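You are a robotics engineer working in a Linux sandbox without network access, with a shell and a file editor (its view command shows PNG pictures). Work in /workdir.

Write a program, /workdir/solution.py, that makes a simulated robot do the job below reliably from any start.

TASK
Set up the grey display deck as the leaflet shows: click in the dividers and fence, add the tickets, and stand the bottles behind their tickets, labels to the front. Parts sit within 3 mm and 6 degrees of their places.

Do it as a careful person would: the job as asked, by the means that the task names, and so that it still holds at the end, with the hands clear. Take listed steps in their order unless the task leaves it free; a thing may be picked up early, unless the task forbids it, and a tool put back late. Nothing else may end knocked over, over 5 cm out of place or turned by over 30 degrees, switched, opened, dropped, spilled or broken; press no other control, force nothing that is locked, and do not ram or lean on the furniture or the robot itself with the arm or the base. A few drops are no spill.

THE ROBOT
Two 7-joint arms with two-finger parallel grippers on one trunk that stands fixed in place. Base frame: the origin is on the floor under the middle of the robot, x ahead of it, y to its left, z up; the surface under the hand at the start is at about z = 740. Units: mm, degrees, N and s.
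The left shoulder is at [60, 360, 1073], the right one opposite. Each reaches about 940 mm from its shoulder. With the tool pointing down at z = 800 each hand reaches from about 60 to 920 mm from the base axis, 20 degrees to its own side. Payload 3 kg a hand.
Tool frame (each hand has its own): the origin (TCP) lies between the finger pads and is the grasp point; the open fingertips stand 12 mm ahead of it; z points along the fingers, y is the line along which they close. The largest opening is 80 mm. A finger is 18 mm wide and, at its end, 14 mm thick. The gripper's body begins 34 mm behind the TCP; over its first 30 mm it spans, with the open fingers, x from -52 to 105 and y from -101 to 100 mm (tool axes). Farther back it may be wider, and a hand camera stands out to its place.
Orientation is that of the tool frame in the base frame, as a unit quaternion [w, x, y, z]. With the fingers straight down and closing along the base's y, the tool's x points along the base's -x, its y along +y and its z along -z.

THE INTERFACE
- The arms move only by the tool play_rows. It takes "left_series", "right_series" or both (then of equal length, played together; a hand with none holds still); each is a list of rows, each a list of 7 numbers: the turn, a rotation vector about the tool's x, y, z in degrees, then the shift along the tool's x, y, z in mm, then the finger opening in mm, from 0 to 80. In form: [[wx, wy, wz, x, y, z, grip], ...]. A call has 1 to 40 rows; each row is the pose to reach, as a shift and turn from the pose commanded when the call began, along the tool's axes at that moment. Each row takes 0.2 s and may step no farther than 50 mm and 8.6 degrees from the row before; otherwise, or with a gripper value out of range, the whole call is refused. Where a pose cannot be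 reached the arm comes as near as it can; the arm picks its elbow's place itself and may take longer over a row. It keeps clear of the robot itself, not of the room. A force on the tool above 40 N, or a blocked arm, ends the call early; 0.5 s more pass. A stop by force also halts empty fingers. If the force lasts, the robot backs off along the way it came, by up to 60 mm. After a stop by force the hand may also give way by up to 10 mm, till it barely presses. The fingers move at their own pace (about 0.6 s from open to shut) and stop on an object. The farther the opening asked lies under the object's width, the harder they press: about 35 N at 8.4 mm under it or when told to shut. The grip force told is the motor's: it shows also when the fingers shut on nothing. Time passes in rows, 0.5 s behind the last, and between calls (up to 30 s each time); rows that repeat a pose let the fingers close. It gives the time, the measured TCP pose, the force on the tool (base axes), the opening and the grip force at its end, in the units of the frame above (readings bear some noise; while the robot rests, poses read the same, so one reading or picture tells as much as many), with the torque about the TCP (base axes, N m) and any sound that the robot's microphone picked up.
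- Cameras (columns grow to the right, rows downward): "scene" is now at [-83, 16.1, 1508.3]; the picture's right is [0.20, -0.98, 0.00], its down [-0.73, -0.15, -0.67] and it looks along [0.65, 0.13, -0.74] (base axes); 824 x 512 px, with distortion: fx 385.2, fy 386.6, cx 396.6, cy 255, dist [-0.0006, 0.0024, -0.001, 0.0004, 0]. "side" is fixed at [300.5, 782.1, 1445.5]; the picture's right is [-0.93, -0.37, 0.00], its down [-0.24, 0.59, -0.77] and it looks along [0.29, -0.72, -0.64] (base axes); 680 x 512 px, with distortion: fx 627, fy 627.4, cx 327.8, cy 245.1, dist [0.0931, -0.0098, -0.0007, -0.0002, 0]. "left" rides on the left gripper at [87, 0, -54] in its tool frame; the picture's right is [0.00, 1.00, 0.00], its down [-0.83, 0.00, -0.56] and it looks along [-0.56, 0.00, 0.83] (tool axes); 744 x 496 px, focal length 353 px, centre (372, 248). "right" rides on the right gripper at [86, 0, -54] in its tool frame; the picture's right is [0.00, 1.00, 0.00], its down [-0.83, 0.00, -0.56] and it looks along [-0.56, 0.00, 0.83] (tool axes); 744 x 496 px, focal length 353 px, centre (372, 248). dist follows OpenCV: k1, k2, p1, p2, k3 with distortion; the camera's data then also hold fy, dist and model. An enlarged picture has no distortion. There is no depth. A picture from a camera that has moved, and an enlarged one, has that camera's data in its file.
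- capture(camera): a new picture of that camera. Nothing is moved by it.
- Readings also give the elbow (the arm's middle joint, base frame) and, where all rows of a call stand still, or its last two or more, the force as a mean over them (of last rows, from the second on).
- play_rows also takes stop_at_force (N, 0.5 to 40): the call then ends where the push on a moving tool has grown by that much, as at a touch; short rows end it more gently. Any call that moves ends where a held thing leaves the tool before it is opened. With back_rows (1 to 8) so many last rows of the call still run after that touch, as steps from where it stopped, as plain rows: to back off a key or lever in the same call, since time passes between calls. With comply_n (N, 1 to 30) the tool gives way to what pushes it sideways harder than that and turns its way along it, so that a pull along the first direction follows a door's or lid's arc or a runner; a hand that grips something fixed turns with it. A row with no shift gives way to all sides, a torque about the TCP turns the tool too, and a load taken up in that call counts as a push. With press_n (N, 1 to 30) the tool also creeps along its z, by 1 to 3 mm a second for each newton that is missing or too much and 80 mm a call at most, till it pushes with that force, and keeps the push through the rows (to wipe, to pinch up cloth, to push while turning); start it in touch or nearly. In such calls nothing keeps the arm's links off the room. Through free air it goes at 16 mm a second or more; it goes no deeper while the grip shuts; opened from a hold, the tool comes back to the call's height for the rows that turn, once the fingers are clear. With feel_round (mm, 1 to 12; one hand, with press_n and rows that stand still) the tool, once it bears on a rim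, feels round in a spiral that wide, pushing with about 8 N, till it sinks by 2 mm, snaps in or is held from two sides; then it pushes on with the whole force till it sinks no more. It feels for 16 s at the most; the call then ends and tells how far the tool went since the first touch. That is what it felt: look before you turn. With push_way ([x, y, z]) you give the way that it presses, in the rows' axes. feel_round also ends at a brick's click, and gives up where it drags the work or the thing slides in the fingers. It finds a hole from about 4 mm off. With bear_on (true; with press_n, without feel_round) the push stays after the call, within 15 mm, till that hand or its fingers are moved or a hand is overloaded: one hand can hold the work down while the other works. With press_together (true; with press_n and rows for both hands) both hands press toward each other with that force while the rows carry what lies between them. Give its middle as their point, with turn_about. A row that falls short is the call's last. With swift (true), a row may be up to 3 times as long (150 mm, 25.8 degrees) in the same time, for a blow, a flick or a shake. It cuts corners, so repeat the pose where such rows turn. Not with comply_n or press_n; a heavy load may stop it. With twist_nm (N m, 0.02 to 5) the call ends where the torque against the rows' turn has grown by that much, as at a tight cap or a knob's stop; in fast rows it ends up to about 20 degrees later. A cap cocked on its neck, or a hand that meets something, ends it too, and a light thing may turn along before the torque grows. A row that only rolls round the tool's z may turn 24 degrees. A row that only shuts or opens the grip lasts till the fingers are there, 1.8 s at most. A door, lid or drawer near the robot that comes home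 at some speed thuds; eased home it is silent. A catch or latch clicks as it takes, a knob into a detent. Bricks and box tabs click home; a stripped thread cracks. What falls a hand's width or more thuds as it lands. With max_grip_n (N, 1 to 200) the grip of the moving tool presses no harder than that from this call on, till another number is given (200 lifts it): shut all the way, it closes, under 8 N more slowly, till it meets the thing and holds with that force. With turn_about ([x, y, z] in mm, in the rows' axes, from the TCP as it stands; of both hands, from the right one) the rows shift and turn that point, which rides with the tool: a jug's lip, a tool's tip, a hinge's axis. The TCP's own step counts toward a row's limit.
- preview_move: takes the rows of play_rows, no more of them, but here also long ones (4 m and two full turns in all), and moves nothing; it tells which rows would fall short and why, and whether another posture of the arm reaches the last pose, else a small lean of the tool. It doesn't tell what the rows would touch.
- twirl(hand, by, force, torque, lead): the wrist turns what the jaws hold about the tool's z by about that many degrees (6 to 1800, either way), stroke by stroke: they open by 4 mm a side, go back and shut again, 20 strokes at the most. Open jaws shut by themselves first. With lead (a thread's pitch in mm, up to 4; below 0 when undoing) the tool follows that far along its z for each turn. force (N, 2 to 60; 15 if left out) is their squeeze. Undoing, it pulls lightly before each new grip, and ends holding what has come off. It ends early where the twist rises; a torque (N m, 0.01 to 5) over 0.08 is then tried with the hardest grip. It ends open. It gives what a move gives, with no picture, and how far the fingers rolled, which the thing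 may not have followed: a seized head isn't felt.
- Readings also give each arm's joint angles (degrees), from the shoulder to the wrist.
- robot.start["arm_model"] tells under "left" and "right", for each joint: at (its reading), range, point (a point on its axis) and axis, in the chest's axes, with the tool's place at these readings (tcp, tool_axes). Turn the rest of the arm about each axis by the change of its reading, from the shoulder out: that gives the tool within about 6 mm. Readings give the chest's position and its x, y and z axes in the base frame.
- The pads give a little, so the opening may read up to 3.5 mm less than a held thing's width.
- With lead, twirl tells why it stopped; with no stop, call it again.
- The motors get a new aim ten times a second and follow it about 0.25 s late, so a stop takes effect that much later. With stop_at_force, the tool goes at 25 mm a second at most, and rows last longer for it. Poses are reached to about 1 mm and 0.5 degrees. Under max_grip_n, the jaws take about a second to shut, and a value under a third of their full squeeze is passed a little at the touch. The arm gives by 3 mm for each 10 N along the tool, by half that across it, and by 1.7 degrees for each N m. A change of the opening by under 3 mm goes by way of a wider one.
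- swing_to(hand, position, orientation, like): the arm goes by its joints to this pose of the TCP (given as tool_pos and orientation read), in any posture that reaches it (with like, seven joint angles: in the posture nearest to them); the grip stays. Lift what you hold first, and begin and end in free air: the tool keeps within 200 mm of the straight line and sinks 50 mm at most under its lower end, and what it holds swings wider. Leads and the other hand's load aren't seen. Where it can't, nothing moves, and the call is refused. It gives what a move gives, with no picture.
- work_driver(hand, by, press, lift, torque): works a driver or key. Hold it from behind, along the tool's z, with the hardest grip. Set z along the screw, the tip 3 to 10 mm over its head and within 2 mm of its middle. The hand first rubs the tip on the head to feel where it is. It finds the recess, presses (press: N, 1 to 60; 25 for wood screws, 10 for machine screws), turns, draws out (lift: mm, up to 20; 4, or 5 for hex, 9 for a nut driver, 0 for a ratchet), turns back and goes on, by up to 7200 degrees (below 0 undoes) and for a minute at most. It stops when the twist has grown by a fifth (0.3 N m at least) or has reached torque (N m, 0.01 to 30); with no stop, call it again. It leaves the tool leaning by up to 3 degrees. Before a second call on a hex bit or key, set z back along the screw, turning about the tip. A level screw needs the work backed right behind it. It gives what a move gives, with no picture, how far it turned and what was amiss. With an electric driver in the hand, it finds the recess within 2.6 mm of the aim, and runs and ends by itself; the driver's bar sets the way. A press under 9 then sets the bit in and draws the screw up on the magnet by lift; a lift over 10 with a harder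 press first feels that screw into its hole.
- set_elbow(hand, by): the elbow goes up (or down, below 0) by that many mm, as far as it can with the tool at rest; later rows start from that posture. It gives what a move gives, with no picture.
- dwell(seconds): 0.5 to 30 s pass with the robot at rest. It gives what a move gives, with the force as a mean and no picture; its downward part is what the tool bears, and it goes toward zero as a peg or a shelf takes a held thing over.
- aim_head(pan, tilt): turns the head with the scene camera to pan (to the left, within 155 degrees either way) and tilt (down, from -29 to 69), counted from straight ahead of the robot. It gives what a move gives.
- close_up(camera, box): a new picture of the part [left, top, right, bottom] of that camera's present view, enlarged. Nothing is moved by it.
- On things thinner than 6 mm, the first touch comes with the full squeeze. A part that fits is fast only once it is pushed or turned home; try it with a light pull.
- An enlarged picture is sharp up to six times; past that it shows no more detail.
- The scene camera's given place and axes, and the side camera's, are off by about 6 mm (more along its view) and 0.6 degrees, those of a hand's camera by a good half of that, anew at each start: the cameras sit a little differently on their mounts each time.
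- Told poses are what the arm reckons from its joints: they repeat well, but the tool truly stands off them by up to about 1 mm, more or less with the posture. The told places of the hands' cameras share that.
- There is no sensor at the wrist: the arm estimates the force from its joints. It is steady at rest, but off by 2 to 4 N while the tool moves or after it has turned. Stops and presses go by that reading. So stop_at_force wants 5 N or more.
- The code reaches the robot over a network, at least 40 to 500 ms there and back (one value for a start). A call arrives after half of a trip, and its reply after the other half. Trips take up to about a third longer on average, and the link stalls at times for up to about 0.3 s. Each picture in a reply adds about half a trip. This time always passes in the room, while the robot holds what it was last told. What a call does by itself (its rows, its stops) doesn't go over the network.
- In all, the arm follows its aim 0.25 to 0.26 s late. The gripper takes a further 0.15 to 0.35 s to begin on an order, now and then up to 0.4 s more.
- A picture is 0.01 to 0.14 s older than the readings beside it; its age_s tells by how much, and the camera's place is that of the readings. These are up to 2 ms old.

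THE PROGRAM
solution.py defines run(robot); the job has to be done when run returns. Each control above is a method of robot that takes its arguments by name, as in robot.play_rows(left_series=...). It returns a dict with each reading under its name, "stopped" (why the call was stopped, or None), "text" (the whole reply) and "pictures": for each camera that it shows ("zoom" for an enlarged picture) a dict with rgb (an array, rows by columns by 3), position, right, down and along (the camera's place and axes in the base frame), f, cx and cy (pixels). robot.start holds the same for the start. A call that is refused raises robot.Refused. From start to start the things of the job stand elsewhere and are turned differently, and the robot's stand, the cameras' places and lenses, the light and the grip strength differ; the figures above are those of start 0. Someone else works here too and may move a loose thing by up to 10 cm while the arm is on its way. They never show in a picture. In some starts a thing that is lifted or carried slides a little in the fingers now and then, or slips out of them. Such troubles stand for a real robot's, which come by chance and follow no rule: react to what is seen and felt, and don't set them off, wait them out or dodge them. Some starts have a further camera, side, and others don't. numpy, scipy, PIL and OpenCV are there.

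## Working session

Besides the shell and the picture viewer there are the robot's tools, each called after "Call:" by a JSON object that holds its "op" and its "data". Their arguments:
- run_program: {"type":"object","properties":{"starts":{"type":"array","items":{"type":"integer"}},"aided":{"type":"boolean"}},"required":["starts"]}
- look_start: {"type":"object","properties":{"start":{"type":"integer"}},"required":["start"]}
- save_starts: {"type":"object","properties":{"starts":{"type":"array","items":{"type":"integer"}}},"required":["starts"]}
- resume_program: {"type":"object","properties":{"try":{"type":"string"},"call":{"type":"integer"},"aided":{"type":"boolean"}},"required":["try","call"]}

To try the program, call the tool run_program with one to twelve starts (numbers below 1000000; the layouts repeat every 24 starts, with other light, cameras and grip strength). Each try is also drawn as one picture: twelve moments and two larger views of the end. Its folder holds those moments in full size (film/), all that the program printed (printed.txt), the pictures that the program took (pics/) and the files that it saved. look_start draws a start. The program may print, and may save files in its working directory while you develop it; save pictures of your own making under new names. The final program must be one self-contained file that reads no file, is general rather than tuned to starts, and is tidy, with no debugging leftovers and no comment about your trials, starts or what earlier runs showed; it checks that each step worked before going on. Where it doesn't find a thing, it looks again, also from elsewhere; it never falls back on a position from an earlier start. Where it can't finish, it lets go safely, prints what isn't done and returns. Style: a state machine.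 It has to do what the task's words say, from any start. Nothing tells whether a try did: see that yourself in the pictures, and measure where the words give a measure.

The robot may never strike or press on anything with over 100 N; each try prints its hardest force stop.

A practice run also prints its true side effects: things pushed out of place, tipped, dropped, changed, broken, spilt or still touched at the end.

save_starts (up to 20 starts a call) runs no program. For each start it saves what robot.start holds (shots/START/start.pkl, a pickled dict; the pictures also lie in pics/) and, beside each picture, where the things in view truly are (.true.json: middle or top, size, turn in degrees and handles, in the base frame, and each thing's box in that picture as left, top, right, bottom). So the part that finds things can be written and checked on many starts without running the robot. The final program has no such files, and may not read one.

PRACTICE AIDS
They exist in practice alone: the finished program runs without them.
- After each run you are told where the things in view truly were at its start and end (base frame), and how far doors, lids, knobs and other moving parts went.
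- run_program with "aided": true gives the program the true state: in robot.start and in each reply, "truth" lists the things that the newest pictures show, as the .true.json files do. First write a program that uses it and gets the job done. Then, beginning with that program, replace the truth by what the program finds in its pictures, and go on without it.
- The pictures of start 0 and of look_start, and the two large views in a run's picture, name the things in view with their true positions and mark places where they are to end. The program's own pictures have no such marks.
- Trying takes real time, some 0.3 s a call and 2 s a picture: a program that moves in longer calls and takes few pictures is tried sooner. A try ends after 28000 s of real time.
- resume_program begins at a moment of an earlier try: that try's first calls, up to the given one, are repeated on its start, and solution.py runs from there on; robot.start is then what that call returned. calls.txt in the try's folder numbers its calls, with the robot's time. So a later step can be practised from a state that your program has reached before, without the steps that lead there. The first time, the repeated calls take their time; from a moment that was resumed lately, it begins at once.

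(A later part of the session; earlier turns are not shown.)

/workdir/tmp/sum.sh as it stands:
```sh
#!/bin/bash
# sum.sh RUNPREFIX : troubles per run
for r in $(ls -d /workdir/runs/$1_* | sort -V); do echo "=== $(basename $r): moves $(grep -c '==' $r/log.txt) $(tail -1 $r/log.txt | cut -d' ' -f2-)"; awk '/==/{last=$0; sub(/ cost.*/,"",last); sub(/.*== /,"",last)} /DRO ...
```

```bash
cd /workdir && cat src/gg_hunt.py src/h_facing.py src/f_find.py
```

```text
class Hunt:
    """Looks for a part that may lie in any way, by the colours and edges that no known body explains.
    Many poses are handled at once, as origins p and axes R."""

    def __init__(self, kind, views, bodies, low, high):
        self.kind, self.shape, self.views, self.bodies, self.low, self.high = kind, kind.shape, views, bodies, low, high
        self.random = np.random.default_rng(0)
        plain = {BOTTLE: (DECK, FENCE), DIVIDER: (DECK, FENCE), FENCE: (DECK, DIVIDER)}.get(kind.shape, (DECK, FENCE, DIVIDER))
        self.masks = [view.uncovered([body for body in bodies if body[0] not in plain]) for view in views]
        self.fields = [self.new_edges(view, mask, plain) for view, mask in zip(views, self.masks)]

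    def new_edges(self, view, mask, plain):
        """The view's edges without those of the known plain bodies, which a part may lie in front of."""
        scale, free = view.scale((self.low + self.high) / 2), cv2.erode(mask, np.ones((5, 5)))
        for shape, pose in [body for body in self.bodies if body[0] in plain]:
            points, normals = view.outline(shape, pose)
            for uv, way in zip(view.project(pose.place(points)), normals[:, ::-1] * (1, -1) * 3.5 * scale):
                cv2.line(free, np.rint(uv - way).astype(int), np.rint(uv + way).astype(int), 0, int(2 + 2 * scale))
        edges = edge_ways(cv2.GaussianBlur(view.tone, (0, 0), 0.7 * scale), 0.025 / scale)
        return cv2.GaussianBlur(edges * unpacked(free)[..., None], (0, 0), (2.2 if self.shape is BOTTLE else 1.5) * scale)

    def paint(self, material, world):
        """A material's mean share over the views and over the points (last axis but one) that they show."""
        total, count = 0, 0
        for view, mask in zip(self.views, self.masks):
            uv = view.project(world)
            shown = sample(mask, uv)
            total, count = total + (shown * sample(view.colours[material], uv)).sum(-1), count + shown.sum(-1)
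        return total / np.maximum(count, 0.55 * len(self.views) * world.shape[-2])

    def edges(self, lines):
        """How well edges show along lines, a function that gives their points and ways for a view."""
        total, count = 0, 0
        for view, mask, field in zip(self.views, self.masks, self.fields):
            world, ways = lines(view)
            uv = view.project(world)
            way, edge, shown = unit(view.project(world + ways) - uv), sample(field, uv), sample(mask, uv)
            along = edge[..., 0] * (way[..., 1] ** 2 - way[..., 0] ** 2) - 2 * edge[..., 1] * way.prod(-1)
            total, count = total + (shown * along).sum(-1), count + shown.sum(-1)
        return total / np.maximum(count, 0.55 * len(self.views) * world.shape[-2])

    def merit(self, p, R):
        def placed(points):
            return points @ R.transpose(0, 2, 1) + p[:, None]

        def contour(view):
            z, side = lattice((10, 25, 40, 55, 70, 85, 100, 109, 116, 131, 139), (1, -1)).T[..., None]
            axis = R[:, None, :, 2]
            out = side * unit(np.cross(axis, view.pose.p - placed(Z[None] * 70)))
            return placed(z * Z) + out * BOTTLE.radius(z), axis + out * (BOTTLE.radius(z + 0.5) - BOTTLE.radius(z - 0.5))
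        paints = [self.paint(material, placed(points)) for material, points in self.kind.paints]
        if self.shape is BOTTLE:
            merit = (paints[0] + 0.15) * (paints[2] + 0.4) * (np.maximum(self.edges(contour), 0) + 0.08) * 2
        else:
            lines = self.shape.lines[::len(self.shape.lines) // 60]
            sketch = placed(lines[:, :3]), lines[:, 3:] @ R.transpose(0, 2, 1)
            merit = (paints[0] + 0.3) * self.edges(lambda view: sketch)
        sunk = self.low[2] - placed(self.shape.skin[::7])[..., 2].min(1)
        return merit * ramp(sunk, 12, 2)

    def pick(self, weights, count):
        weights = np.maximum(weights, 0) + 1e-12
        return self.random.choice(len(weights), count, p=weights / weights.sum())

    def bottle_seeds(self, count):
        """Poses with the body where its colours show: standing on the table or the deck, level, or pointing any way."""
        grid = lattice(*map(np.arange, self.low, self.high, (6, 6, 6)))
        paints = [self.paint(material, grid[:, None]) for material, _ in self.kind.paints[:2]]
        spots = grid[self.pick((paints[0] + 0.7 * paints[1]) ** 4, count)] + self.random.uniform(-3, 3, (count, 3))
        axes = self.random.normal(size=(count, 3))
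        axes[::3, 2], axes[1::6] = 0, Z
        axes = unit(axes)
        p = spots - axes * self.random.uniform(5, 105, (count, 1))
        p[::6, 2], p[1::12, 2], p[7::12, 2] = self.low[2] + np.array([BOTTLE.RADIUS, 0, DECK.HEIGHT])
        across = unit(np.cross(axes, self.random.normal(size=(count, 3))))
        return p, np.stack([across, np.cross(axes, across), axes], 2)

    def plate_seeds(self, count):
        """Poses with a long edge on a line that all views agree on, rolled round that line by chance."""
        grid = lattice(*map(np.arange, self.low, self.high, (3, 3, 3)))
        grid = grid[self.paint(self.kind.paints[0][0], grid[:, None]) > 0.15]
        grid = np.vstack([grid, self.low])
        planes, strength = 0, 0
        for view, field in zip(self.views, self.fields):
            edge = sample(field, view.project(grid))
            angle, size = np.arctan2(edge[:, 1], edge[:, 0]) / 2, np.hypot(*edge.T)
            way = np.column_stack([-np.sin(angle), np.cos(angle)]) @ view.pose.R.T[:2]
            normal = unit(np.cross(grid - view.pose.p, way)) * np.sqrt(size)[:, None]
            planes, strength = planes + normal[:, None] * normal[..., None], strength + size
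        strong = np.argsort(-strength)[:20000]
        grid, ways = grid[strong], np.linalg.eigh(planes[strong])[1][..., 0]
        line = grid[:, None] + np.linspace(-18, 18, 7)[:, None] * ways[:, None], ways[:, None]
        chosen = self.pick(np.maximum(self.edges(lambda view: line), 0) ** 5, count)
        along = ways[chosen] * self.random.choice((-1, 1), (count, 1))
        across = unit(np.cross(along, self.random.normal(size=(count, 3))))
        R = np.stack([along, across, np.cross(along, across)], 2)
        lines = self.shape.lines[np.abs(self.shape.lines[:, 3]) > 0.99]
        return grid[chosen] - (R @ self.random.choice(lines[:, :3], count)[..., None])[..., 0], R

    def climb(self, p, R, spread, tries=40):
        """Each pose replaced by the best of some tries near it; best first."""
        centre, count = np.mean(self.shape.bounds, axis=0), len(p)
        steps = self.random.normal(size=(count * tries, 6)) * (self.random.random((count * tries, 6)) < 0.5) * spread
        steps[::tries] = 0
        p, R = np.repeat(p + R @ centre, tries, 0), np.repeat(R, tries, 0)
        p = p + (R @ steps[:, :3, None])[..., 0]
        R = R @ Rotation.from_rotvec(steps[:, 3:] / (np.ptp(self.shape.bounds, axis=0)[[2, 0, 0]] / 2)).as_matrix()
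        p = p - R @ centre
        merits = self.merit(p, R).reshape(count, tries)
        best = (merits.argmax(1) + tries * np.arange(count))[np.argsort(-merits.max(1))]
        return p[best], R[best]

    def guesses(self):
        """A few likely poses for a part of this kind that differ from each other."""
        shape = self.shape
        p, R = (self.bottle_seeds if shape is BOTTLE else self.plate_seeds)(24000)
        best = np.argsort(-np.concatenate([self.merit(p[i::6], R[i::6])[:, None] for i in range(6)], 1).ravel())
        p, R = p[best], R[best]
        for count, spread in ((120, 7), (90, 5), (60, 4), (40, 3), (30, 3), (20, 2), (20, 1.5)):
            p, R = self.climb(p[:count], R[:count], spread)
        poses = []
        for pose in map(Pose, p, R):
            if all(shape.distance(other.local(pose.place(shape.skin))).max() > 6 for other in poses):
                poses.append(pose)
        return poses[:4]

    def best_fit(self, poses, changes):
        """Of these poses, each changed in these ways about its middle, the one that fits the edges best."""
        shape, centre, fits = self.shape, Pose(np.mean(self.shape.bounds, axis=0)), []
        for pose, change in itertools.product(poses, changes):
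            pose = refine(self.views, shape, pose @ centre @ Pose.of(change) @ centre.inverse(),
                          (5, 5, 5, 8, 5, 5 * (shape is not BOTTLE)), self.bodies, (4, 2.5, 1.5, 0.8))[0]
            merit = self.merit(pose.p[None], pose.R[None])[0]
            fits.append((merit, borne_out(self.views, shape, pose, self.bodies), pose))
        return max(fits, key=lambda fit: fit[1] + fit[0] * (0.6 if shape is BOTTLE else 0.3))

    def find(self):
        """How much a pose looks like a part of this kind, how well the views bear it out, and that pose."""
        six = np.eye(6)
        if self.shape is BOTTLE:
            pose = self.best_fit(self.guesses(), [0 * six[0]])[2]
            return self.best_fit([pose], [shift * six[2] for shift in np.arange(-9, 10, 3)])
        pose = self.best_fit(self.guesses(), [0 * six[0], *(180 * six[3:])])[2]
        return self.best_fit([pose], lattice([0], (0, 3, -3), [0], (0, 12, -12), [0], [0]))


def frontal(view, points, normals, others):
    """How squarely a view sees each surface point; zero where it does not."""
    flat = points.reshape(-1, 3)
    shown = view.holds(view.project(flat)) & ~view.hidden(flat, [*view.blockers, *others])
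    return np.maximum((unit(view.pose.p - points) * normals).sum(-1), 0) * shown.reshape(points.shape[:-1])


def around(pose, angles, heights):
    """Points on a bottle's side, a row for each height, and their normals."""
    a = np.radians(angles)
    normals = np.column_stack([np.cos(a), np.sin(a), 0 * a])
    return pose.place(BOTTLE.RADIUS * normals + np.multiply.outer(heights, Z)[:, None]), normals @ pose.R.T


def label_roughly(views, pose, others):
    """The turn about a bottle's axis to the middle of its label, from where label and bare side show."""
    angles, evidence = np.arange(-180, 180, 4.0), 0
    points, normals = around(pose, angles, np.array([11, 16, 86, 90, 28, 36, 44, 52, 62, 72.0]))
    for view in views:
        tones = sample(view.tone, view.project(points))
        contrast = np.linalg.norm(np.median(tones[4:], 0)[None] - tones[:4], axis=2).min(0)
        weight = ramp(frontal(view, points[2:], normals, others).min(0), 0.25, 0.5)
        evidence = evidence + weight * (2 * ramp(contrast, 0.15, 0.4) - 1)
    offsets = np.abs(wrap(angles[:, None] - angles))
    return angles[(np.tanh((BOTTLE.LABEL_SPAN / 2 - offsets) / 25) @ np.tanh(evidence)).argmax()]


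def label_exactly(views, pose, others):
    """The same turn from the round mark in the middle of the label, or None if no view shows that."""
    pixel = np.radians(BOTTLE.RADIUS)
    x, z = np.meshgrid(np.arange(-29, 30) * pixel, np.arange(-22, 23) * pixel)
    mark = (np.hypot(x, z) < 8.8) & ~((z > -5.2) & (np.abs(x) < 0.42 * (5.8 - z)))
    mark = cv2.GaussianBlur(mark.astype(np.float32), (0, 0), 1.5)
    angles = np.arange(-209, 210.0)
    points, normals = around(pose, angles, BOTTLE.MARK_HEIGHT + np.arange(-30, 31) * pixel)
    sightings = []
    for view in views:
        strip = sample(view.tone, view.project(points)).mean(2)
        square = frontal(view, points[30], normals, others)
        weight = np.minimum(square[8:-50], square[50:-8]) * square[29:-29]
        fit = np.abs(cv2.matchTemplate(strip, mark, cv2.TM_CCOEFF_NORMED)).max(0) * (weight > 0.04)
        i = fit.argmax()
        if fit[i] > 0.62:
            sightings.append((weight[i] * min(view.scale(points[30, i + 29]), 3) * fit[i] ** 4, angles[i + 29]))
    if not sightings:
        return None
    weights, found = np.array(sightings).T
    offsets = wrap(found - found[weights.argmax()])
    return found[weights.argmax()] + np.average(offsets, weights=weights * (np.abs(offsets) < 12))


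def print_evidence(views, pose, others):
    """Positive if a ticket's print is on the side where this pose has it (its -y), negative if opposite."""
    evidence = 0.0
    for view, side in itertools.product(views, (-1, 1)):
        points = pose.place(lattice(np.arange(-16, 17, 1.5), [2 * side], np.arange(15, 32, 1.5)))
        square = frontal(view, points, side * pose.R[:, 1], others).min()
        tones = sample(view.tone, view.project(points))
        pattern = np.linalg.norm(tones - tones.mean(0), axis=1).mean()
        evidence -= side * ramp(square * view.scale(pose.p), 0.25, 0.8) * (2 * ramp(pattern, 0.07, 0.17) - 1)
    return evidence


def corner_evidence(views, pose, others):
    """Positive if a divider's big round corner is at the end where this pose has it, negative if opposite."""
    evidence = 0.0
    for view, (sign, turned) in itertools.product(views, ((1, pose), (-1, pose @ HALF_TURN))):
        points, normals = view.outline(DIVIDER, turned, others)
        corner = (np.abs(points[:, 0]) > 50) & (points[:, 2] > 48)
        square = abs(unit(view.pose.p - pose.p) @ pose.R[:, 1])
        if corner.sum() > 3:
            score = view.edge_score(turned.place(points[corner]), normals[corner], 0.8).mean()
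            evidence += sign * 5 * score * ramp(square * view.scale(pose.p), 0.2, 0.8)
    return evidence


def face(views, shape, pose, others):
    """The pose turned so that label, print or round corner is where the views show it, and how sure that is."""
    if shape is BOTTLE:
        exact = label_exactly(views, pose, others)
        angle = label_roughly(views, pose, others) if exact is None else exact
        return pose @ Pose(R=turn(Z * angle)), 0.5 if exact is None else 1.0
    evidence = {TICKET: print_evidence, DIVIDER: corner_evidence}.get(shape, lambda *_: 1.0)(views, pose, others)
    return pose if evidence >= 0 else pose @ HALF_TURN, abs(evidence)


# ----------------------------------------------------------------------------
# Finding things
# ----------------------------------------------------------------------------

def find_deck(view, table):
    """Where the deck stands, to a centimetre or so, or None."""
    cell, floor = 8.0, table + DECK.HEIGHT
    xs, ys = np.arange(250, 1100, cell), np.arange(-600, 600, cell)
    grid = lattice(xs, ys, [floor]).reshape(len(xs), len(ys), 3)
    slate = cv2.blur(colour_share([view], "slate", grid), (26, 26))
    wood = cv2.blur(colour_share([view], "table", grid), (60, 60))
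    merit, best = slate * ramp(wood, 0.1, 0.3), (0.25, None)
    for _ in range(3):
        centre = grid.reshape(-1, 3)[merit.argmax()]
        merit[np.linalg.norm(grid - centre, axis=2) < 150] = 0
        for yaw in range(-36, 37, 4):
            guess = Pose.level(*centre, yaw) @ Pose((-0.65 * DECK.DEPTH, 0, 0))
            pose, score = slide([view], DECK, guess, 44, 4)
            if score > best[0]:
                best = (score, pose)
    return best[1]


def deck_in(view, deck, others=()):
    """The deck's pose as one view shows it, and the quality of that fit."""
    guesses = [slide([view], DECK, deck.shifted(depth * view.pose.R[:, 2]), 22, 2.5, (-3, -1.5, 0, 1.5, 3), others)[0]
               for depth in (-9, 0, 9)]
    return max((refine([view], DECK, guess, (8, 8, 8, 0.6, 0.6, 0.6), others) for guess in guesses),
               key=lambda fit: fit[1])


def calibrate(views, deck, floor=None):
    """Fit the deck's pose and one hand camera's mounting error to its views; floor is a height found by touch."""
    fits = [(view, *deck_in(view, deck)) for view in views]
    fits = sorted((fit for fit in fits if fit[2] > 0.5), key=lambda fit: -fit[2])
    if len(fits) < 3:
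        return None
    matches = [Match(view, DECK, seen, 1.0) for view, seen, _ in fits]
    for match, (_, seen, share) in zip(matches, fits):
        match.reweigh(seen, 0.4)
        match.weights *= (share / fits[0][2]) ** 4

    def residuals(x):
        pose, error, wobbles = Pose.level(*x[:4]), Pose.of(x[4:10]), x[10:].reshape(-1, 6)
        misses = [match.misses(pose, match.view.told @ error @ Pose.of(wobble)) * match.weights / 0.6
                  for match, wobble in zip(matches, wobbles)]
        return np.concatenate([*misses, x[4:10] / (3, 3, 6, 0.3, 0.3, 0.3),
                               (wobbles / (0.4, 0.4, 0.4, 0.05, 0.05, 0.05)).ravel(),
                               [0 if floor is None else (x[2] - floor) / 0.1]])
    x = solve(residuals, np.r_[fits[0][1].p, fits[0][1].yaw, np.zeros(6 + 6 * len(fits))])
    for reach in (3.0, 2.0, 1.4):
        deck, views[0].mount.error = Pose.level(*x[:4]), Pose.of(x[4:10])
        matches = [Match(view, DECK, deck, reach) for view, _, _ in fits]
        for match, wobble in zip(matches, x[10:].reshape(-1, 6)):
            match.reweigh(deck, reach / 3, match.view.pose @ Pose.of(wobble))
        x = solve(residuals, x, rounds=1)
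    views[0].mount.error = Pose.of(x[4:10])
    return Pose.level(*x[:4])


def find_leaflet(views, deck):
    """The leaflet that stands somewhere behind the deck, or None."""
    guess = deck @ Pose((DECK.DEPTH + 110, 0, -DECK.HEIGHT))
    others = [(DECK, deck)]
    pose = slide(views, LEAFLET, guess, 120, 6, range(-15, 16, 3), others)[0]
    pose = slide(views, LEAFLET, pose, 8, 2, range(-2, 3), others)[0]
    pose, share = refine(views, LEAFLET, pose, (5, 5, 1, 0, 0.5, 2), others)
    return pose if share > 0.25 else None


def plan_points(leaflet):
    """On the leaflet's view from above: for each lane from the left, the middles of its two bottles."""
    points = lattice([0], (-126.4, -150.8, -175.2), (61.2, 80.4)).reshape(3, 2, 3)
    return (leaflet @ LEAFLET.SHEET).place(points)


def read_lanes(view, leaflet):
    """The products of the lanes from left to right, by their colours on the leaflet, or None."""
    axes = (leaflet @ LEAFLET.SHEET).R
    ring = np.array([turn(X * angle) @ Y for angle in range(0, 360, 45)]) @ axes.T
    shifts = lattice([0], np.arange(-9, 9.1, 1.5), np.arange(-9, 9.1, 1.5)) @ axes.T
    centres = plan_points(leaflet)[:, None, :, None] + shifts[:, None, None]
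    fit = {}
    for product, kind in BOTTLE_KINDS.items():
        (body, _), _, (cap, _) = kind.paints
        fit[product] = (colour_share([view], body, centres + 6.3 * ring)
                        + colour_share([view], cap, centres + 2.0 * ring)).mean((2, 3))
    orders = sorted((sum(fit[product][lane] for lane, product in enumerate(order)).max(), order)
                    for order in itertools.permutations(BOTTLE_KINDS))
    note("lanes", orders[-1], orders[-2])
    return orders[-1][1] if orders[-1][0] - orders[-2][0] > 0.5 else None
```

```bash
cd /workdir && cat src/c_vision.py; cat tmp/t_plan2.py tmp/st.py; ./tmp/sum.sh 022 | cut -c1-170 | awk 'NR<=400' | awk '{k=$0; sub(/^ *[0-9]+ [0-9]+s /,"",k); c[k]++; if(c[k]<=2)print}' | head -70
```

```text
# ----------------------------------------------------------------------------
# Pictures, and fitting shapes to their edges
# ----------------------------------------------------------------------------

@dataclass
class Mount:
    """How a camera truly sits, relative to its told place."""
    error: Pose = field(default_factory=Pose)


def unpacked(values):
    """Shares from 0 to 1 are stored as bytes."""
    return values * np.float32(1 / 255) if values.dtype == np.uint8 else values


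def sample(image, uv):
    """Bilinear samples of an image at pixel positions of any shape; zero outside it."""
    flat = np.nan_to_num(uv.reshape(-1, 2)).astype(np.float32)
    count = len(flat)
    flat = np.pad(flat, ((0, -count % 1024 + 1024), (0, 0))).reshape(-1, 1024, 2)
    values = cv2.remap(image, flat, None, cv2.INTER_LINEAR)
    return unpacked(values.reshape((-1,) + image.shape[2:])[:count].reshape(uv.shape[:-1] + image.shape[2:]))


def edge_ways(image, faint):
    """At each pixel the doubled direction across an edge, nearly a unit vector where the edge is clear."""
    gx, gy = (cv2.Scharr(image, -1, *order, scale=1 / 32) for order in ((1, 0), (0, 1)))
    xx, yy, xy = (cv2.transform(product, np.full((1, 3), 1 / 3)) for product in (gx * gx, gy * gy, gx * gy))
    return np.dstack([xx - yy, 2 * xy]) / (xx + yy + faint ** 2)[..., None]


class View:
    """One picture, free of distortion, with the camera that took it."""

    def __init__(self, picture, mount, blockers=()):
        axes = np.column_stack([picture["right"], picture["down"], picture["along"]])
        self.told = Pose(picture["position"], Rotation.from_matrix(axes).as_matrix())
        self.mount, self.blockers = mount, list(blockers)
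        self.f = float(picture["f"])
        self.centre = np.array([picture["cx"], picture["cy"]]) - 0.5
        rgb = np.ascontiguousarray(picture["rgb"])
        if "dist" in picture:
            (cx, cy), f = self.centre, self.f
            rgb = cv2.undistort(rgb, np.array([[f, 0, cx], [0, picture["fy"], cy], [0, 0, 1]]),
                                np.array(picture["dist"], float), None,
                                np.array([[f, 0, cx], [0, f, cy], [0, 0, 1]]))
        self.rgb, self.size = rgb, np.array(rgb.shape[1::-1])
        self.tone = cv2.GaussianBlur(np.log(rgb + np.float32(25)), (0, 0), 0.8)
        self.fields = {}

    @property
    def pose(self):
        return self.told @ self.mount.error

    def uncovered(self, bodies):
        """One where the picture shows neither the camera's own fingers nor one of the bodies."""
        area = np.full(self.rgb.shape[:2], 255, np.uint8)
        for shape, pose in [*self.blockers, *bodies]:
            for hull in shape.hulls:
                points = pose.place(hull)
                points = points[self.pose.local(points)[:, 2] > 10]
                if len(points) > 2:
                    uv = np.clip(self.project(points), -1e4, 1e4).astype(np.int32)
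                    cv2.fillConvexPoly(area, cv2.convexHull(uv), 0)
        return area

    @cached_property
    def open_area(self):
        return self.uncovered([])

    @cached_property
    def colours(self):
        return materials(self.rgb)

    def project(self, points, pose=None):
        q = (pose or self.pose).local(points)
        return self.f * q[..., :2] / np.maximum(q[..., 2:], 1.0) + self.centre

    def holds(self, uv, margin=3):
        return ((uv > margin) & (uv < self.size - 1 - margin)).all(-1)

    def scale(self, points):
        """Pixels per mm at these points."""
        return self.f / np.maximum(self.pose.local(points)[..., 2], 1.0)

    def hidden(self, points, bodies):
        """Which points lie behind one of the bodies, each a (shape, pose)."""
        hidden = np.zeros(len(points), bool)
        for shape, pose in bodies:
            start, eye = pose.local(points), pose.local(self.pose.p)
            way = unit(eye - start) + 1e-9
            low, high = shape.bounds
            a, b = (low - start) / way, (high - start) / way
            near = np.maximum(np.minimum(a, b).max(1), 0.5)
            far = np.minimum(np.maximum(a, b).min(1), np.linalg.norm(eye - start, axis=1))
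            crossing = np.flatnonzero((far > near) & ~hidden)
            if len(crossing):
                steps = near[crossing, None] + (far - near)[crossing, None] * np.linspace(0, 1, 50) ** 1.5
                path = start[crossing, None] + steps[..., None] * way[crossing, None]
                hidden[crossing] = (shape.distance(path) < -0.15).any(1)
        return hidden

    def edge_field(self, blur):
        """The picture's edges, smeared over blur pixels."""
        blur = 0.7 * 1.4 ** round(np.log(max(blur / 0.7, 1)) / np.log(1.4))
        if blur not in self.fields:
            smooth = cv2.GaussianBlur(self.tone, (0, 0), min(0.5 * blur, 1.2))
            self.fields = dict(list(self.fields.items())[-1:])
            self.fields[blur] = cv2.GaussianBlur(edge_ways(smooth, 0.025), (0, 0), blur)
        return self.fields[blur]

    def outline(self, shape, pose, others=()):
        """The shape's edge points (in its own frame) that this view shows, and their normals in it."""
        points, ways = shape.edges(pose.local(self.pose.p))
        world = pose.place(points)
        uv = self.project(world)
        along = self.project(pose.place(points + ways)) - uv
        keep = self.holds(uv) & (np.linalg.norm(along, axis=1) > 0.15 * self.scale(world))
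        keep[keep] = ~self.hidden(world[keep], [(shape, pose), *self.blockers, *others])
        return points[keep], unit(along[keep]) @ np.array([[0, 1], [-1, 0]])

    def edge_score(self, world, normals, blur):
        """How well edges with these normals show at these points (last axis but one)."""
        doubled = np.column_stack([normals[:, 0] ** 2 - normals[:, 1] ** 2, 2 * normals.prod(1)])
        return (sample(self.edge_field(blur), self.project(world)) * doubled).sum(-1)


class Match:
    """A shape's edge points paired with the nearest clear edges, within reach mm, of one view."""

    def __init__(self, view, shape, pose, reach, others=()):
        points, normals = view.outline(shape, pose, others)
        self.view, self.expected = view, points
        world = pose.place(points)
        uv, scale = view.project(world), view.scale(world)
        span = np.maximum(reach * scale, 1.5)[:, None]
        limit = np.ceil(span.max(initial=1.5)) + 1.5
        steps = np.arange(-limit, limit + 0.1, 0.5)
        line = uv[:, None] + steps[:, None] * normals[:, None]
        sideways = (normals @ np.array([[0, -1], [1, 0]]))[:, None]
        profile = sum(sample(view.tone, line + k * sideways) for k in (-3, -1.5, 0, 1.5, 3)) / 5
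        slope = np.sqrt(((profile[:, 2:] - profile[:, :-2]) ** 2).mean(2))
        left, centre, right, steps = slope[:, :-2], slope[:, 1:-1], slope[:, 2:], steps[2:-2]
        peak = (centre >= left) & (centre > right) & (centre > 0.012) & (np.abs(steps) <= span)
        merit = peak * np.sqrt(centre) * np.exp(-(steps / span) ** 2)
        best = (np.arange(len(points)), merit.argmax(1))
        bend = np.minimum(left[best] - 2 * centre[best] + right[best], -1e-9)
        offset = steps[best[1]] + 0.25 * (left[best] - right[best]) / bend
        found = (merit[best] > 0) & view.holds(uv + offset[:, None] * normals)
        self.points, self.normals, self.scale = points[found], normals[found], scale[found]
        self.target = (uv + offset[:, None] * normals)[found]
        self.strength = np.minimum(centre[best][found] / 0.04, 1.0)
        self.weights = self.strength

    def misses(self, pose, camera=None):
        """Distances in mm between the edge points at this pose and their edges."""
        uv = self.view.project(pose.place(self.points), camera)
        return ((uv - self.target) * self.normals).sum(1) / self.scale

    def reweigh(self, pose, spread, camera=None):
        self.weights = self.strength / (1 + (self.misses(pose, camera) / spread) ** 2)

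    def agreeing(self, pose):
        return np.abs(self.misses(pose)) < np.maximum(0.5, 0.9 / self.scale)


def refine(views, shape, pose, freedom, others=(), reaches=(3.0, 2.0, 1.2, 0.8)):
    """Fit a pose to the edges. freedom: how far it may be off along and about its own axes.
    Gives the pose and the share of its visible edge points that lie on edges."""
    freedom = np.array(freedom, float)
    free = np.eye(6)[freedom > 0] * freedom
    start, x = pose, np.zeros(len(free))
    for reach in reaches:
        matches = [Match(view, shape, pose, reach, others) for view in views]
        for _ in range(3):
            for m in matches:
                m.reweigh(pose, reach / 3)

            def residuals(x):
                moved = start @ Pose.of(x @ free)
                return np.concatenate([m.misses(moved) * m.weights / 0.6 for m in matches] + [x])
            x = solve(residuals, x, rounds=1)
            pose = start @ Pose.of(x @ free)
    return pose, sum(m.agreeing(pose).sum() for m in matches) / max(sum(len(m.expected) for m in matches), 30)


def slide(views, shape, pose, span, step, turns=(0,), others=(), axes=np.eye(3)):
    """The best fit among poses shifted by up to span mm along two axes and turned about the third."""
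    offsets = np.arange(-span, span + 0.01, step)
    shifts = lattice(offsets, offsets) @ axes[:2]
    best = (-np.inf, pose)
    for angle in turns:
        turned = Pose(pose.p, turn(axes[2] * angle) @ pose.R)
        turned = turned.shifted(middle(shape, pose) - middle(shape, turned))
        total, count = np.zeros(len(shifts)), 0
        for view in views:
            points, normals = view.outline(shape, turned, others)
            skip = 1 + len(points) // 200
            world = turned.place(points[::skip]) + shifts[:, None]
            blur = min(0.5 * step * view.scale(middle(shape, pose)), 6)
            total += view.edge_score(world, normals[::skip], blur).sum(1)
            count += world.shape[1]
        total -= 0.01 * count * (shifts ** 2).sum(1) / span ** 2
        if total.max() / max(count, 20) > best[0]:
            best = (total.max() / max(count, 20), turned.shifted(shifts[total.argmax()]))
    return best[1], best[0]


from ds import *
import time,sys
from multiprocessing import Pool
cv2.setNumThreads(1)
kinds={k.name:k for k in [DIVIDER_KIND,FENCE_KIND,*TICKET_KINDS.values(),*BOTTLE_KINDS.values()]}
class R: pass
DECKS={}
def setup(start):
    s=pickle.load(open(f'/workdir/shots/{start%24}/start.pkl','rb')); r=R(); r.start=s
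    link=Link(r); world=World(740.); arms=[Arm(link,world,'left'),Arm(link,world,'right')]
    d=find_deck(View(s['pictures']['scene'],Mount()),740)
    world.deck=Pose((round((d.p[0]-588)/50)*50+588,round(d.p[1]/50)*50,758)); world.leaflet=world.deck@Pose((215,0,-18))
    for n,sh,p in truth(start):
        if sh is BOTTLE and p.lean>45: p=p@Pose(R=turn(Z*(-18 if 'rose' in n else 27)))
        world.loose.append(Thing(kinds[n],p))
    class M:
        def bare_around(self,P):
            q=world.deck.local(P); return np.maximum(np.minimum(q[...,0]+280,420-np.abs(q[...,1])),0)
    world.map=M(); return world,arms
def steps():
    L=DECK.LANE; S=[(DIVIDER_KIND,Pose.level(116.5,k*L/2,-8,180)) for k in (1,-1)]+[(FENCE_KIND,Pose.level(42,0,-8,90))]
    P=('pine','whitener','rose')
    S+=[(TICKET_KINDS[p],Pose.level(13,(1-i)*L,-8,-90)) for i,p in enumerate(P)]
    for x in (141,84): S+=[(BOTTLE_KINDS[p],Pose.level(x,(1-i)*L,0,180)) for i,p in list(enumerate(P))[::-1]]
    return S
def one(start):
    world,arms=setup(start); out=[]; t0=time.time()
    for kind,goal in steps():
        goal=world.deck@goal; txt=kind.name[0]+':'; things=[t for t in world.loose if t.kind is kind]
        for _ in range(4):
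            ms=[m for t in things for g in ([goal,goal@HALF_TURN] if kind is FENCE_KIND else [goal]) for m in [Planner(world,arms,t).next_move(g)] if m]
            if not ms: txt+='NONE'; m=Move(0,things[0],0,0,goal); break
            m=min(ms,key=lambda m:m.cost); things=[m.thing]; m.thing.pose=m.target
            tool=m.target@m.grasp.pose
            txt+='%s%.0f'%(m.arm.side[0].upper(),m.cost)+('(t%d)'%(180-tool.lean) if tool.lean<179 else '')+('(x%d)'%m.grasp.pose.p[0] if m.thing.shape is not BOTTLE and m.grasp.pose.p[0] else '')
            if np.linalg.norm(m.target.p-goal.p)<1: break
        m.thing.pose=goal; world.loose.remove(m.thing); world.placed.append(m.thing); out.append(txt)
    print(start,world.deck.p[:2],'%.0fs'%(time.time()-t0),*out,flush=True)
if __name__=='__main__': Pool(2).map(one,[int(a) for a in sys.argv[1:]],1)
from cs import *
import sol
class Rob:
    Refused=ZeroDivisionError
    def __init__(s,n=0): s.start=pickle.load(open(f'/workdir/shots/{n}/start.pkl','rb'))
def job_at(path):
    n=int(path.split('_start')[1].split('/')[0])%24
    job=Job(Rob(n)); st=pickle.load(open(path,'rb')); restore(job,st); job.link.readings.update(st['readings']); return job
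def table(job):
    w=job.world
    for t in w.loose+w.placed: print('  ',t.kind.name,'placed' if t in w.placed else 'loose',w.deck.local(middle(t.shape,t.pose)).round(),'lean %.0f yaw %.0f'%(t.pose.lean,t.pose.yaw)) if t.shape is BOTTLE else 0
    print('  todo',[s.title for s in job.steps if not s.done],'missing',[k.name for k in job.missing])
if __name__=='__main__':
    for p in sys.argv[1:]: print(p); table(job_at(p))
=== 022_start23: moves 31 3395s END real 2845 s cpu 674 s
   76 159s show: the right arm was stopped: stopped in row 9 (right hand): the held thing left the tool; the commanded pose is now th  <the left divider right>
   231 432s align: the right arm was stopped: stopped in row 2 (right hand): the held thing left the tool; the commanded pose is now   <the pine ticket right>
   280 526s take: the rose bottle slipped out of the fingers  <the back rose bottle left>
   347 661s look_again: the rose bottle is nowhere to be seen  <the back rose bottle left>
   412 791s look_again: the rose bottle is nowhere to be seen  <the back rose bottle left>
   442 859s approach: the rose bottle is not where it was  <the back rose bottle left>
   471 920s approach: the left hand cannot reach there  <the back rose bottle left>
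   948 1856s DROP pine bottle [132.  118.8  74.2]
   1016 1996s look_again: the pine bottle is nowhere to be seen  <the back pine bottle left>
   1083 2132s look_again: the pine bottle is nowhere to be seen  <the back pine bottle left>
   1480 2941s DROP whitener bottle [140.8  -0.6  12.1]
   1574 3079s DROP rose bottle [ 64.  128.  185.6]
   1642 3217s look_again: the pine bottle is nowhere to be seen  <the front rose bottle left>
   1699 3313s  dragged [-28.   17.2   0. ] None [ 2.2  1.6 10.1]
=== 022_start24: moves 606 14561s END real 10243 s cpu 1933 s
   212 390s DROP rose bottle [166.4 183.2  42.7]
   342 612s DROP pine bottle [-34.3 353.7  96.6]
   562 1081s DROP whitener bottle [-79.4  59.9 116.8]
   659 1270s approach: the pine bottle is not where it was  <the front pine bottle left>
   723 1411s look_again: the pine bottle is nowhere to be seen  <the front pine bottle left>
   786 1546s look_again: the pine bottle is nowhere to be seen  <the front pine bottle left>
   918 1814s DROP pine bottle [ 75.9  70.  111.4]
   1119 2111s approach: the pine bottle is not where it was  <the back pine bottle left>
   8865 13743s approach: the pine bottle is not where it was  <the back pine bottle left>
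   9058 14131s approach: the pine bottle is not where it was  <the front pine bottle left>
=== 022_start25: moves 10 2526s END real 2144 s cpu 501 s
   99 209s DROP fence [ 114.6 -200.6   92.1]
   253 500s DROP pine bottle [-139.9   48.6   42.6]
=== 022_start26: moves 0 1228s END real 1037 s cpu 160 s
   41 84s survey: the fingers did not find the deck's floor  <>
   81 166s survey: the fingers did not find the deck's floor  <>
=== 022_start28: moves 24 1714s END real 1683 s cpu 354 s
   165 300s DROP whitener ticket [ 3.5 -0.3 44.5]
   312 568s DROP pine bottle [-75.4 102.8  83. ]
   434 783s DROP pine bottle [78.3 69.  44.3]
   660 1264s align: the label is not to be seen  <the back pine bottle left>
   667 1271s align: the label is not to be seen  <the back pine bottle left>
   770 1428s DROP whitener bottle [-137.1 -100.9  112.2]
   838 1577s look_again: the whitener bottle is nowhere to be seen  <the front whitener bottle left>
901 1676s cpu1.2 play_rows l n6 p[668.6 358.8 986.7] z[-23 -97   0] q[-30  47  14  84  60 109  48] f[ 0 -1  0] gap 41.5  | the left wrist leant on something, up to 5 N
=== 022_start30: moves 1916 37814s   set False 0.0 [ 0.4 -0.7  0.6]
   221 406s DROP rose bottle [132.3 -71.1  65.5]
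   450 854s DROP pine bottle [-67.1 323.   86.3]
   461 874s approach: the left hand cannot reach there  <the back pine bottle left>
   479 915s approach: the left hand cannot reach there  <the back pine bottle left>
   621 1197s DROP whitener bottle [132.    0.1 100.4]
   688 1340s look_again: the whitener bottle is nowhere to be seen  <the back whitener bottle left>
   752 1478s look_again: the whitener bottle is nowhere to be seen  <the back whitener bottle left>
```

```bash
cd /workdir && sed -n 95,161p src/g_search.py; grep -h "still" runs/022_start23/log.txt | tail -22 | cut -c1-120; ls runs/022_start23/cases | sort -n | tail -8
```

```text
    expected = np.concatenate([m.expected[:, axis] for m in matches])
    shown = np.concatenate([m.points[m.agreeing(pose), axis] for m in matches])
    shares = [len(shown) / max(len(expected), 20)]
    for end in (low[axis], high[axis]):
        count = (np.abs(expected - end) < 14).sum()
        shares.append(0.25 + (np.abs(shown - end) < 14).sum() / count if count > 5 else 1)
    return min(shares)


def fit_held(views, shape, meant, tool, others):
    """The pose of a held part and how well it is borne out; it counts as having slid between the pads
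    only if that fits clearly better."""
    fits = [refine(views, shape, meant, (2, 1, 1, 0.7, 0.3, 0.3 * (shape is not BOTTLE)), others)[0]]
    for turns, swing in (((0,), 0.7), ((-12, -9, -6, -3, 3, 6, 9, 12), 3)):
        slid = slide(views, shape, meant, 12, 1.5, turns, others, tool.R.T[[0, 2, 1]])[0]
        freedom = np.abs(np.array([[3, 0.7, 2], [0.7, swing, 0.5]]) @ tool.R.T @ meant.R).ravel()
        fits.append(refine(views, shape, slid, freedom, others)[0])
    shares = [borne_out(views, shape, pose, others) for pose in fits]
    doubts = [min(0.025 * steps_between(meant, pose, 3, 1.5), 0.14) for pose in fits]
    note("  fits", *["%.2f%s" % (s, (meant.inverse() @ p).six()[[0, 2, 4]]) for s, p in zip(shares, fits)])
    best = np.argmax(np.subtract(shares, doubts))
    return fits[best], shares[best]


def overlap(shape, pose, bodies):
    points = pose.place(shape.skin)
    return any(other.distance(at.local(points)).min() < 0.5 for other, at in bodies)


def find_parts(patch, kinds, known):
    """Things of these kinds (a kind may be listed twice) that a patch shows beside the known bodies."""
    guesses = [(merit, kind, level @ rest) for kind in dict.fromkeys(kinds)
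               for rest in kind.shape.rests[:2 if kind.shape is BOTTLE else 1]
               for merit, level in patch.guesses(kind, rest, 2 + 2 * kinds.count(kind))]
    found, missing = [], list(kinds)
    for merit, kind, pose in sorted(guesses, key=lambda guess: -guess[0]):
        bodies = [(thing.shape, thing.pose) for thing in found]
        if merit > 0.35 and kind in missing and not overlap(kind.shape, pose, bodies):
            pose = face(patch.views, TICKET, pose, known + bodies)[0] if kind.shape is TICKET else pose
            pose, share = settle(patch.views, kind.shape, pose, known + bodies)
            note("  guess", kind.name, "%.2f %.2f" % (merit, share), middle(kind.shape, pose).round())
            if share > 0.42 and merit * share > 0.22:
                found.append(Thing(kind, pose))
                missing.remove(kind)
    for thing in found:
        others = known + [(other.shape, other.pose) for other in found if other is not thing]
        thing.pose = face(patch.views, thing.shape, thing.pose, others)[0]
    return found


class TableMap:
    """Where the table is bare but for the known parts."""

    def __init__(self, patch, things):
        bare = (patch.layer("table", 0) > 0.4).astype(np.uint8)
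        for thing in things:
            cells = (corners(thing.shape, thing.pose, 18)[:, :2] - patch.low) / patch.CELL
            cv2.fillConvexPoly(bare, cv2.convexHull(cells.astype(np.int32)), 1)
        bare = np.pad(cv2.medianBlur(bare, 5)[1:-1, 1:-1], 1)
        self.room = cv2.distanceTransform(bare, cv2.DIST_L2, 3) * patch.CELL
        self.low, self.cell = patch.low, patch.CELL

    def bare_around(self, points):
        """How far the bare table reaches round the points."""
        return sample(self.room, (points[..., :2] - self.low) / self.cell)


1594 3121s   still rose ticket 0.90 [-0.4 -0.   0.2  0.   0.  -0.1]
1594 3121s   still whitener ticket 0.74 [0.7 0.1 0.2 0.  0.  0.6]
1594 3121s   still pine ticket 0.53 [-0.1 -0.3 -0.3  0.   0.  -0.1]
1594 3121s   still rose bottle 0.59 [-0.1  0.2  0.2  0.   0.   3. ]
1594 3121s   still pine bottle 0.65 [ 1.3  0.4  0.2  0.   0.  -3. ]
1594 3121s   still whitener bottle 0.78 [ 0.4 -0.4  0.5  0.   0.  -2.5]
1594 3121s   still whitener bottle 0.75 [ 0.2 -0.2  0.5  0.   0.  -3. ]
1603 3142s   still rose bottle 0.58 [-0.1 -0.3  1.   0.1  0.1 -0. ]
1612 3160s   still rose ticket 0.79 [-0.3  0.2  0.4  0.   0.   0.2]
1612 3160s   still whitener ticket 0.80 [0.5 0.2 0.2 0.  0.  0.4]
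1612 3160s   still pine ticket 0.59 [ 0.7  1.7  0.2  0.   0.  -3.2]
1622 3180s   still rose bottle 0.76 [ 2.  -0.8  1.3  0.9 -2.8  0.7]
1650 3235s   still rose bottle 0.68 [-0.7  0.7 -1.1  1.1  1.8 -0.8]
1650 3235s   still pine bottle 0.63 [ 2.  -1.5 -2.9 -0.2 -2.9  0. ]
1650 3235s   still divider 0.91 [0.7 0.1 0.1 0.  0.  0.1]
1650 3235s   still fence 0.82 [-0.   0.1 -0.   0.   0.   0. ]
1650 3235s   still whitener ticket 0.80 [ 0.7 -0.4  0.6  0.   0.  -0.7]
1650 3235s   still pine ticket 0.56 [ 0.1 -0.6  0.1  0.   0.  -0.4]
1650 3235s   still pine bottle 0.64 [1.5 0.8 0.4 0.  0.  3.1]
1650 3235s   still whitener bottle 0.86 [ 0.7 -0.6  0.8  0.   0.   0. ]
1650 3235s   still whitener bottle 0.70 [-0.2 -0.   0.4  0.   0.   0. ]
1708 3330s   still pine bottle 0.53 [-0.8  0.1 -5.  -0.4  0.3 -0. ]
1594.pkl
1603.pkl
1612.pkl
1622.pkl
1631.pkl
1642.pkl
1650.pkl
1708.pkl
```

```bash
cd /workdir && cat tmp/cs.py tmp/t_rec.py; for r in runs/01[4-9]_* runs/02[0-2]_*; do [ -f $r/log.txt ] && awk -v r=$(basename $r) '/==/{last=$0; sub(/ cost.*/,"",last); sub(/.*== /,"",last)} /DROP/{drop=1;next} /left the tool|slipped out/{if(!drop){s=$3; print r, $2, s, last}} /^[0-9]+ [0-9]+s [a-z_]+: /{drop=0}' $r/log.txt; done
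```

```text
from sv import *
def load_case(path):
    c=pickle.load(open(path,'rb')); views=[]
    for d in c['views']:
        p=Pose.of(d['pose'])
        v=View(dict(rgb=d['rgb'],position=p.p,right=p.R[:,0],down=p.R[:,1],along=p.R[:,2],f=d['f'],cx=d['centre'][0]+.5,cy=d['centre'][1]+.5),Mount(),[(hand(g,False),Pose.of(s)) for g,s in d['blockers']])
        views.append(v)
    w=World(c['table']); w.deck,w.leaflet=Pose.of(c['deck']),Pose.of(c['leaflet'])
    for n,s,placed in c['things']: (w.placed if placed else w.loose).append(Thing(KINDS[n],Pose.of(s)))
    return c,views,w
def crop(view,im,point,half=110):
    u,v=view.project(point); r=int(half*view.scale(point)); im=cv2.copyMakeBorder(im,r+400,r+400,r+400,r+400,cv2.BORDER_CONSTANT)
    u,v=int(np.clip(u,-390,view.size[0]+390))+400,int(np.clip(v,-390,view.size[1]+390))+400
    return cv2.resize(im[v:v+2*r,u:u+2*r],(300,300),interpolation=cv2.INTER_AREA)
from cs import *
import time,types
class Rob:
    start=pickle.load(open('/workdir/shots/0/start.pkl','rb'))
def setup(f):
    c,views,w=load_case(f); k=KINDS[c['missing'][0]]
    link=Link(Rob); arms=[Arm(link,w,s) for s in('left','right')]; arms[0].other,arms[1].other=arms[::-1]
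    run=f.split('/cases/')[0] if '/runs/' in f else '/workdir/runs/'+os.path.basename(f)[:-4]
    st=pickle.load(open(sorted(glob.glob(run+'/states/*'))[0],'rb'))
    w.map=TableMap.__new__(TableMap); w.map.__dict__.update(st['map'])
    return c,views,w,k,arms
def show(m):
    if not m: return 'NONE'
    t=m.thing.pose@m.grasp.entry
    s=f"{m.arm.side} cost {m.cost:.1f} g{m.grasp.pose.p} skew {m.grasp.skew} slack {m.grasp.slack:.0f} tilt {180-t.lean:.0f} -> {m.target.p.round()} by {(m.target.p-m.thing.pose.p).round()} yaw {m.target.yaw:.0f} lean {m.target.lean:.0f}"
    if m.relay:
        s+=f"\n      relay apart {hands_apart(m.grasp,m.relay.grasp):.0f} g{m.relay.grasp.pose.p} tilt {180-m.relay.grasp.pose.lean:.0f} -> {m.relay.target.p.round()}"
        for x in (m,m.relay):
            tool=m.target@x.grasp.pose; q,st=x.arm.chain.inverse([tool]); s+=f"\n      {x.arm.side} z{tool.R[:,2]} x{tool.R[:,0]} q{q[0].round()} {st}"
    return s
if __name__=='__main__':
  for f in sys.argv[1:] or sorted(glob.glob('/workdir/tmp/cases/*.pkl')):
    c,views,w,k,arms=setup(f)
    pose=Hunt(k,views,w.bodies(),c['centre']-(180,180,0),c['centre']+(180,180,130)).find()[2]
    t=Thing(k,w.at_rest(k.shape,pose)); w.loose.append(t)
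    step=[s for s in leaflet_steps(['pine','whitener','rose']) if s.kind is k and not any(np.linalg.norm(p.pose.p-(w.deck@s.place).p)<5 for p in w.placed)][0]
    print('base',w.deck.local(t.pose.p).round(),'top',w.deck.local(t.pose.place(Z*t.shape.height)).round(),[p.kind.name[0]+str(w.deck.local(p.pose.p)[0].round()) for p in w.placed if p.shape is BOTTLE])
    t0=time.process_time(); pl=Planner(w,arms,t,w.deck@step.place); m=pl.next_move() or pl.shove()
    print(f[-22:],k.name,middle(k.shape,t.pose),'%.1f'%t.pose.lean,'%.1fs'%(time.process_time()-t0)); print('  ',show(m))
014_start3 129s carry: the left divider left
016_start4 205s align: the left divider left
018_start5 163s take: the left divider left
018_start5 380s carry: the whitener ticket left
018_start8 139s carry: the left divider right
018_start8 177s take: the fence right
020_start11 208s carry: the left divider left
020_start12 275s carry: the left divider left
020_start13 136s take: the right divider right
020_start14 129s carry: the right divider right
020_start14 171s take: the right divider right
020_start14 223s carry: the right divider right
020_start14 1036s carry: the whitener ticket left
021_start17 693s take: the pine ticket left
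021_start21 922s take: the pine ticket left
021_start22 259s hover: the left divider right
022_start23 159s show: the left divider right
022_start23 432s align: the pine ticket right
022_start23 526s take: the back rose bottle left
```

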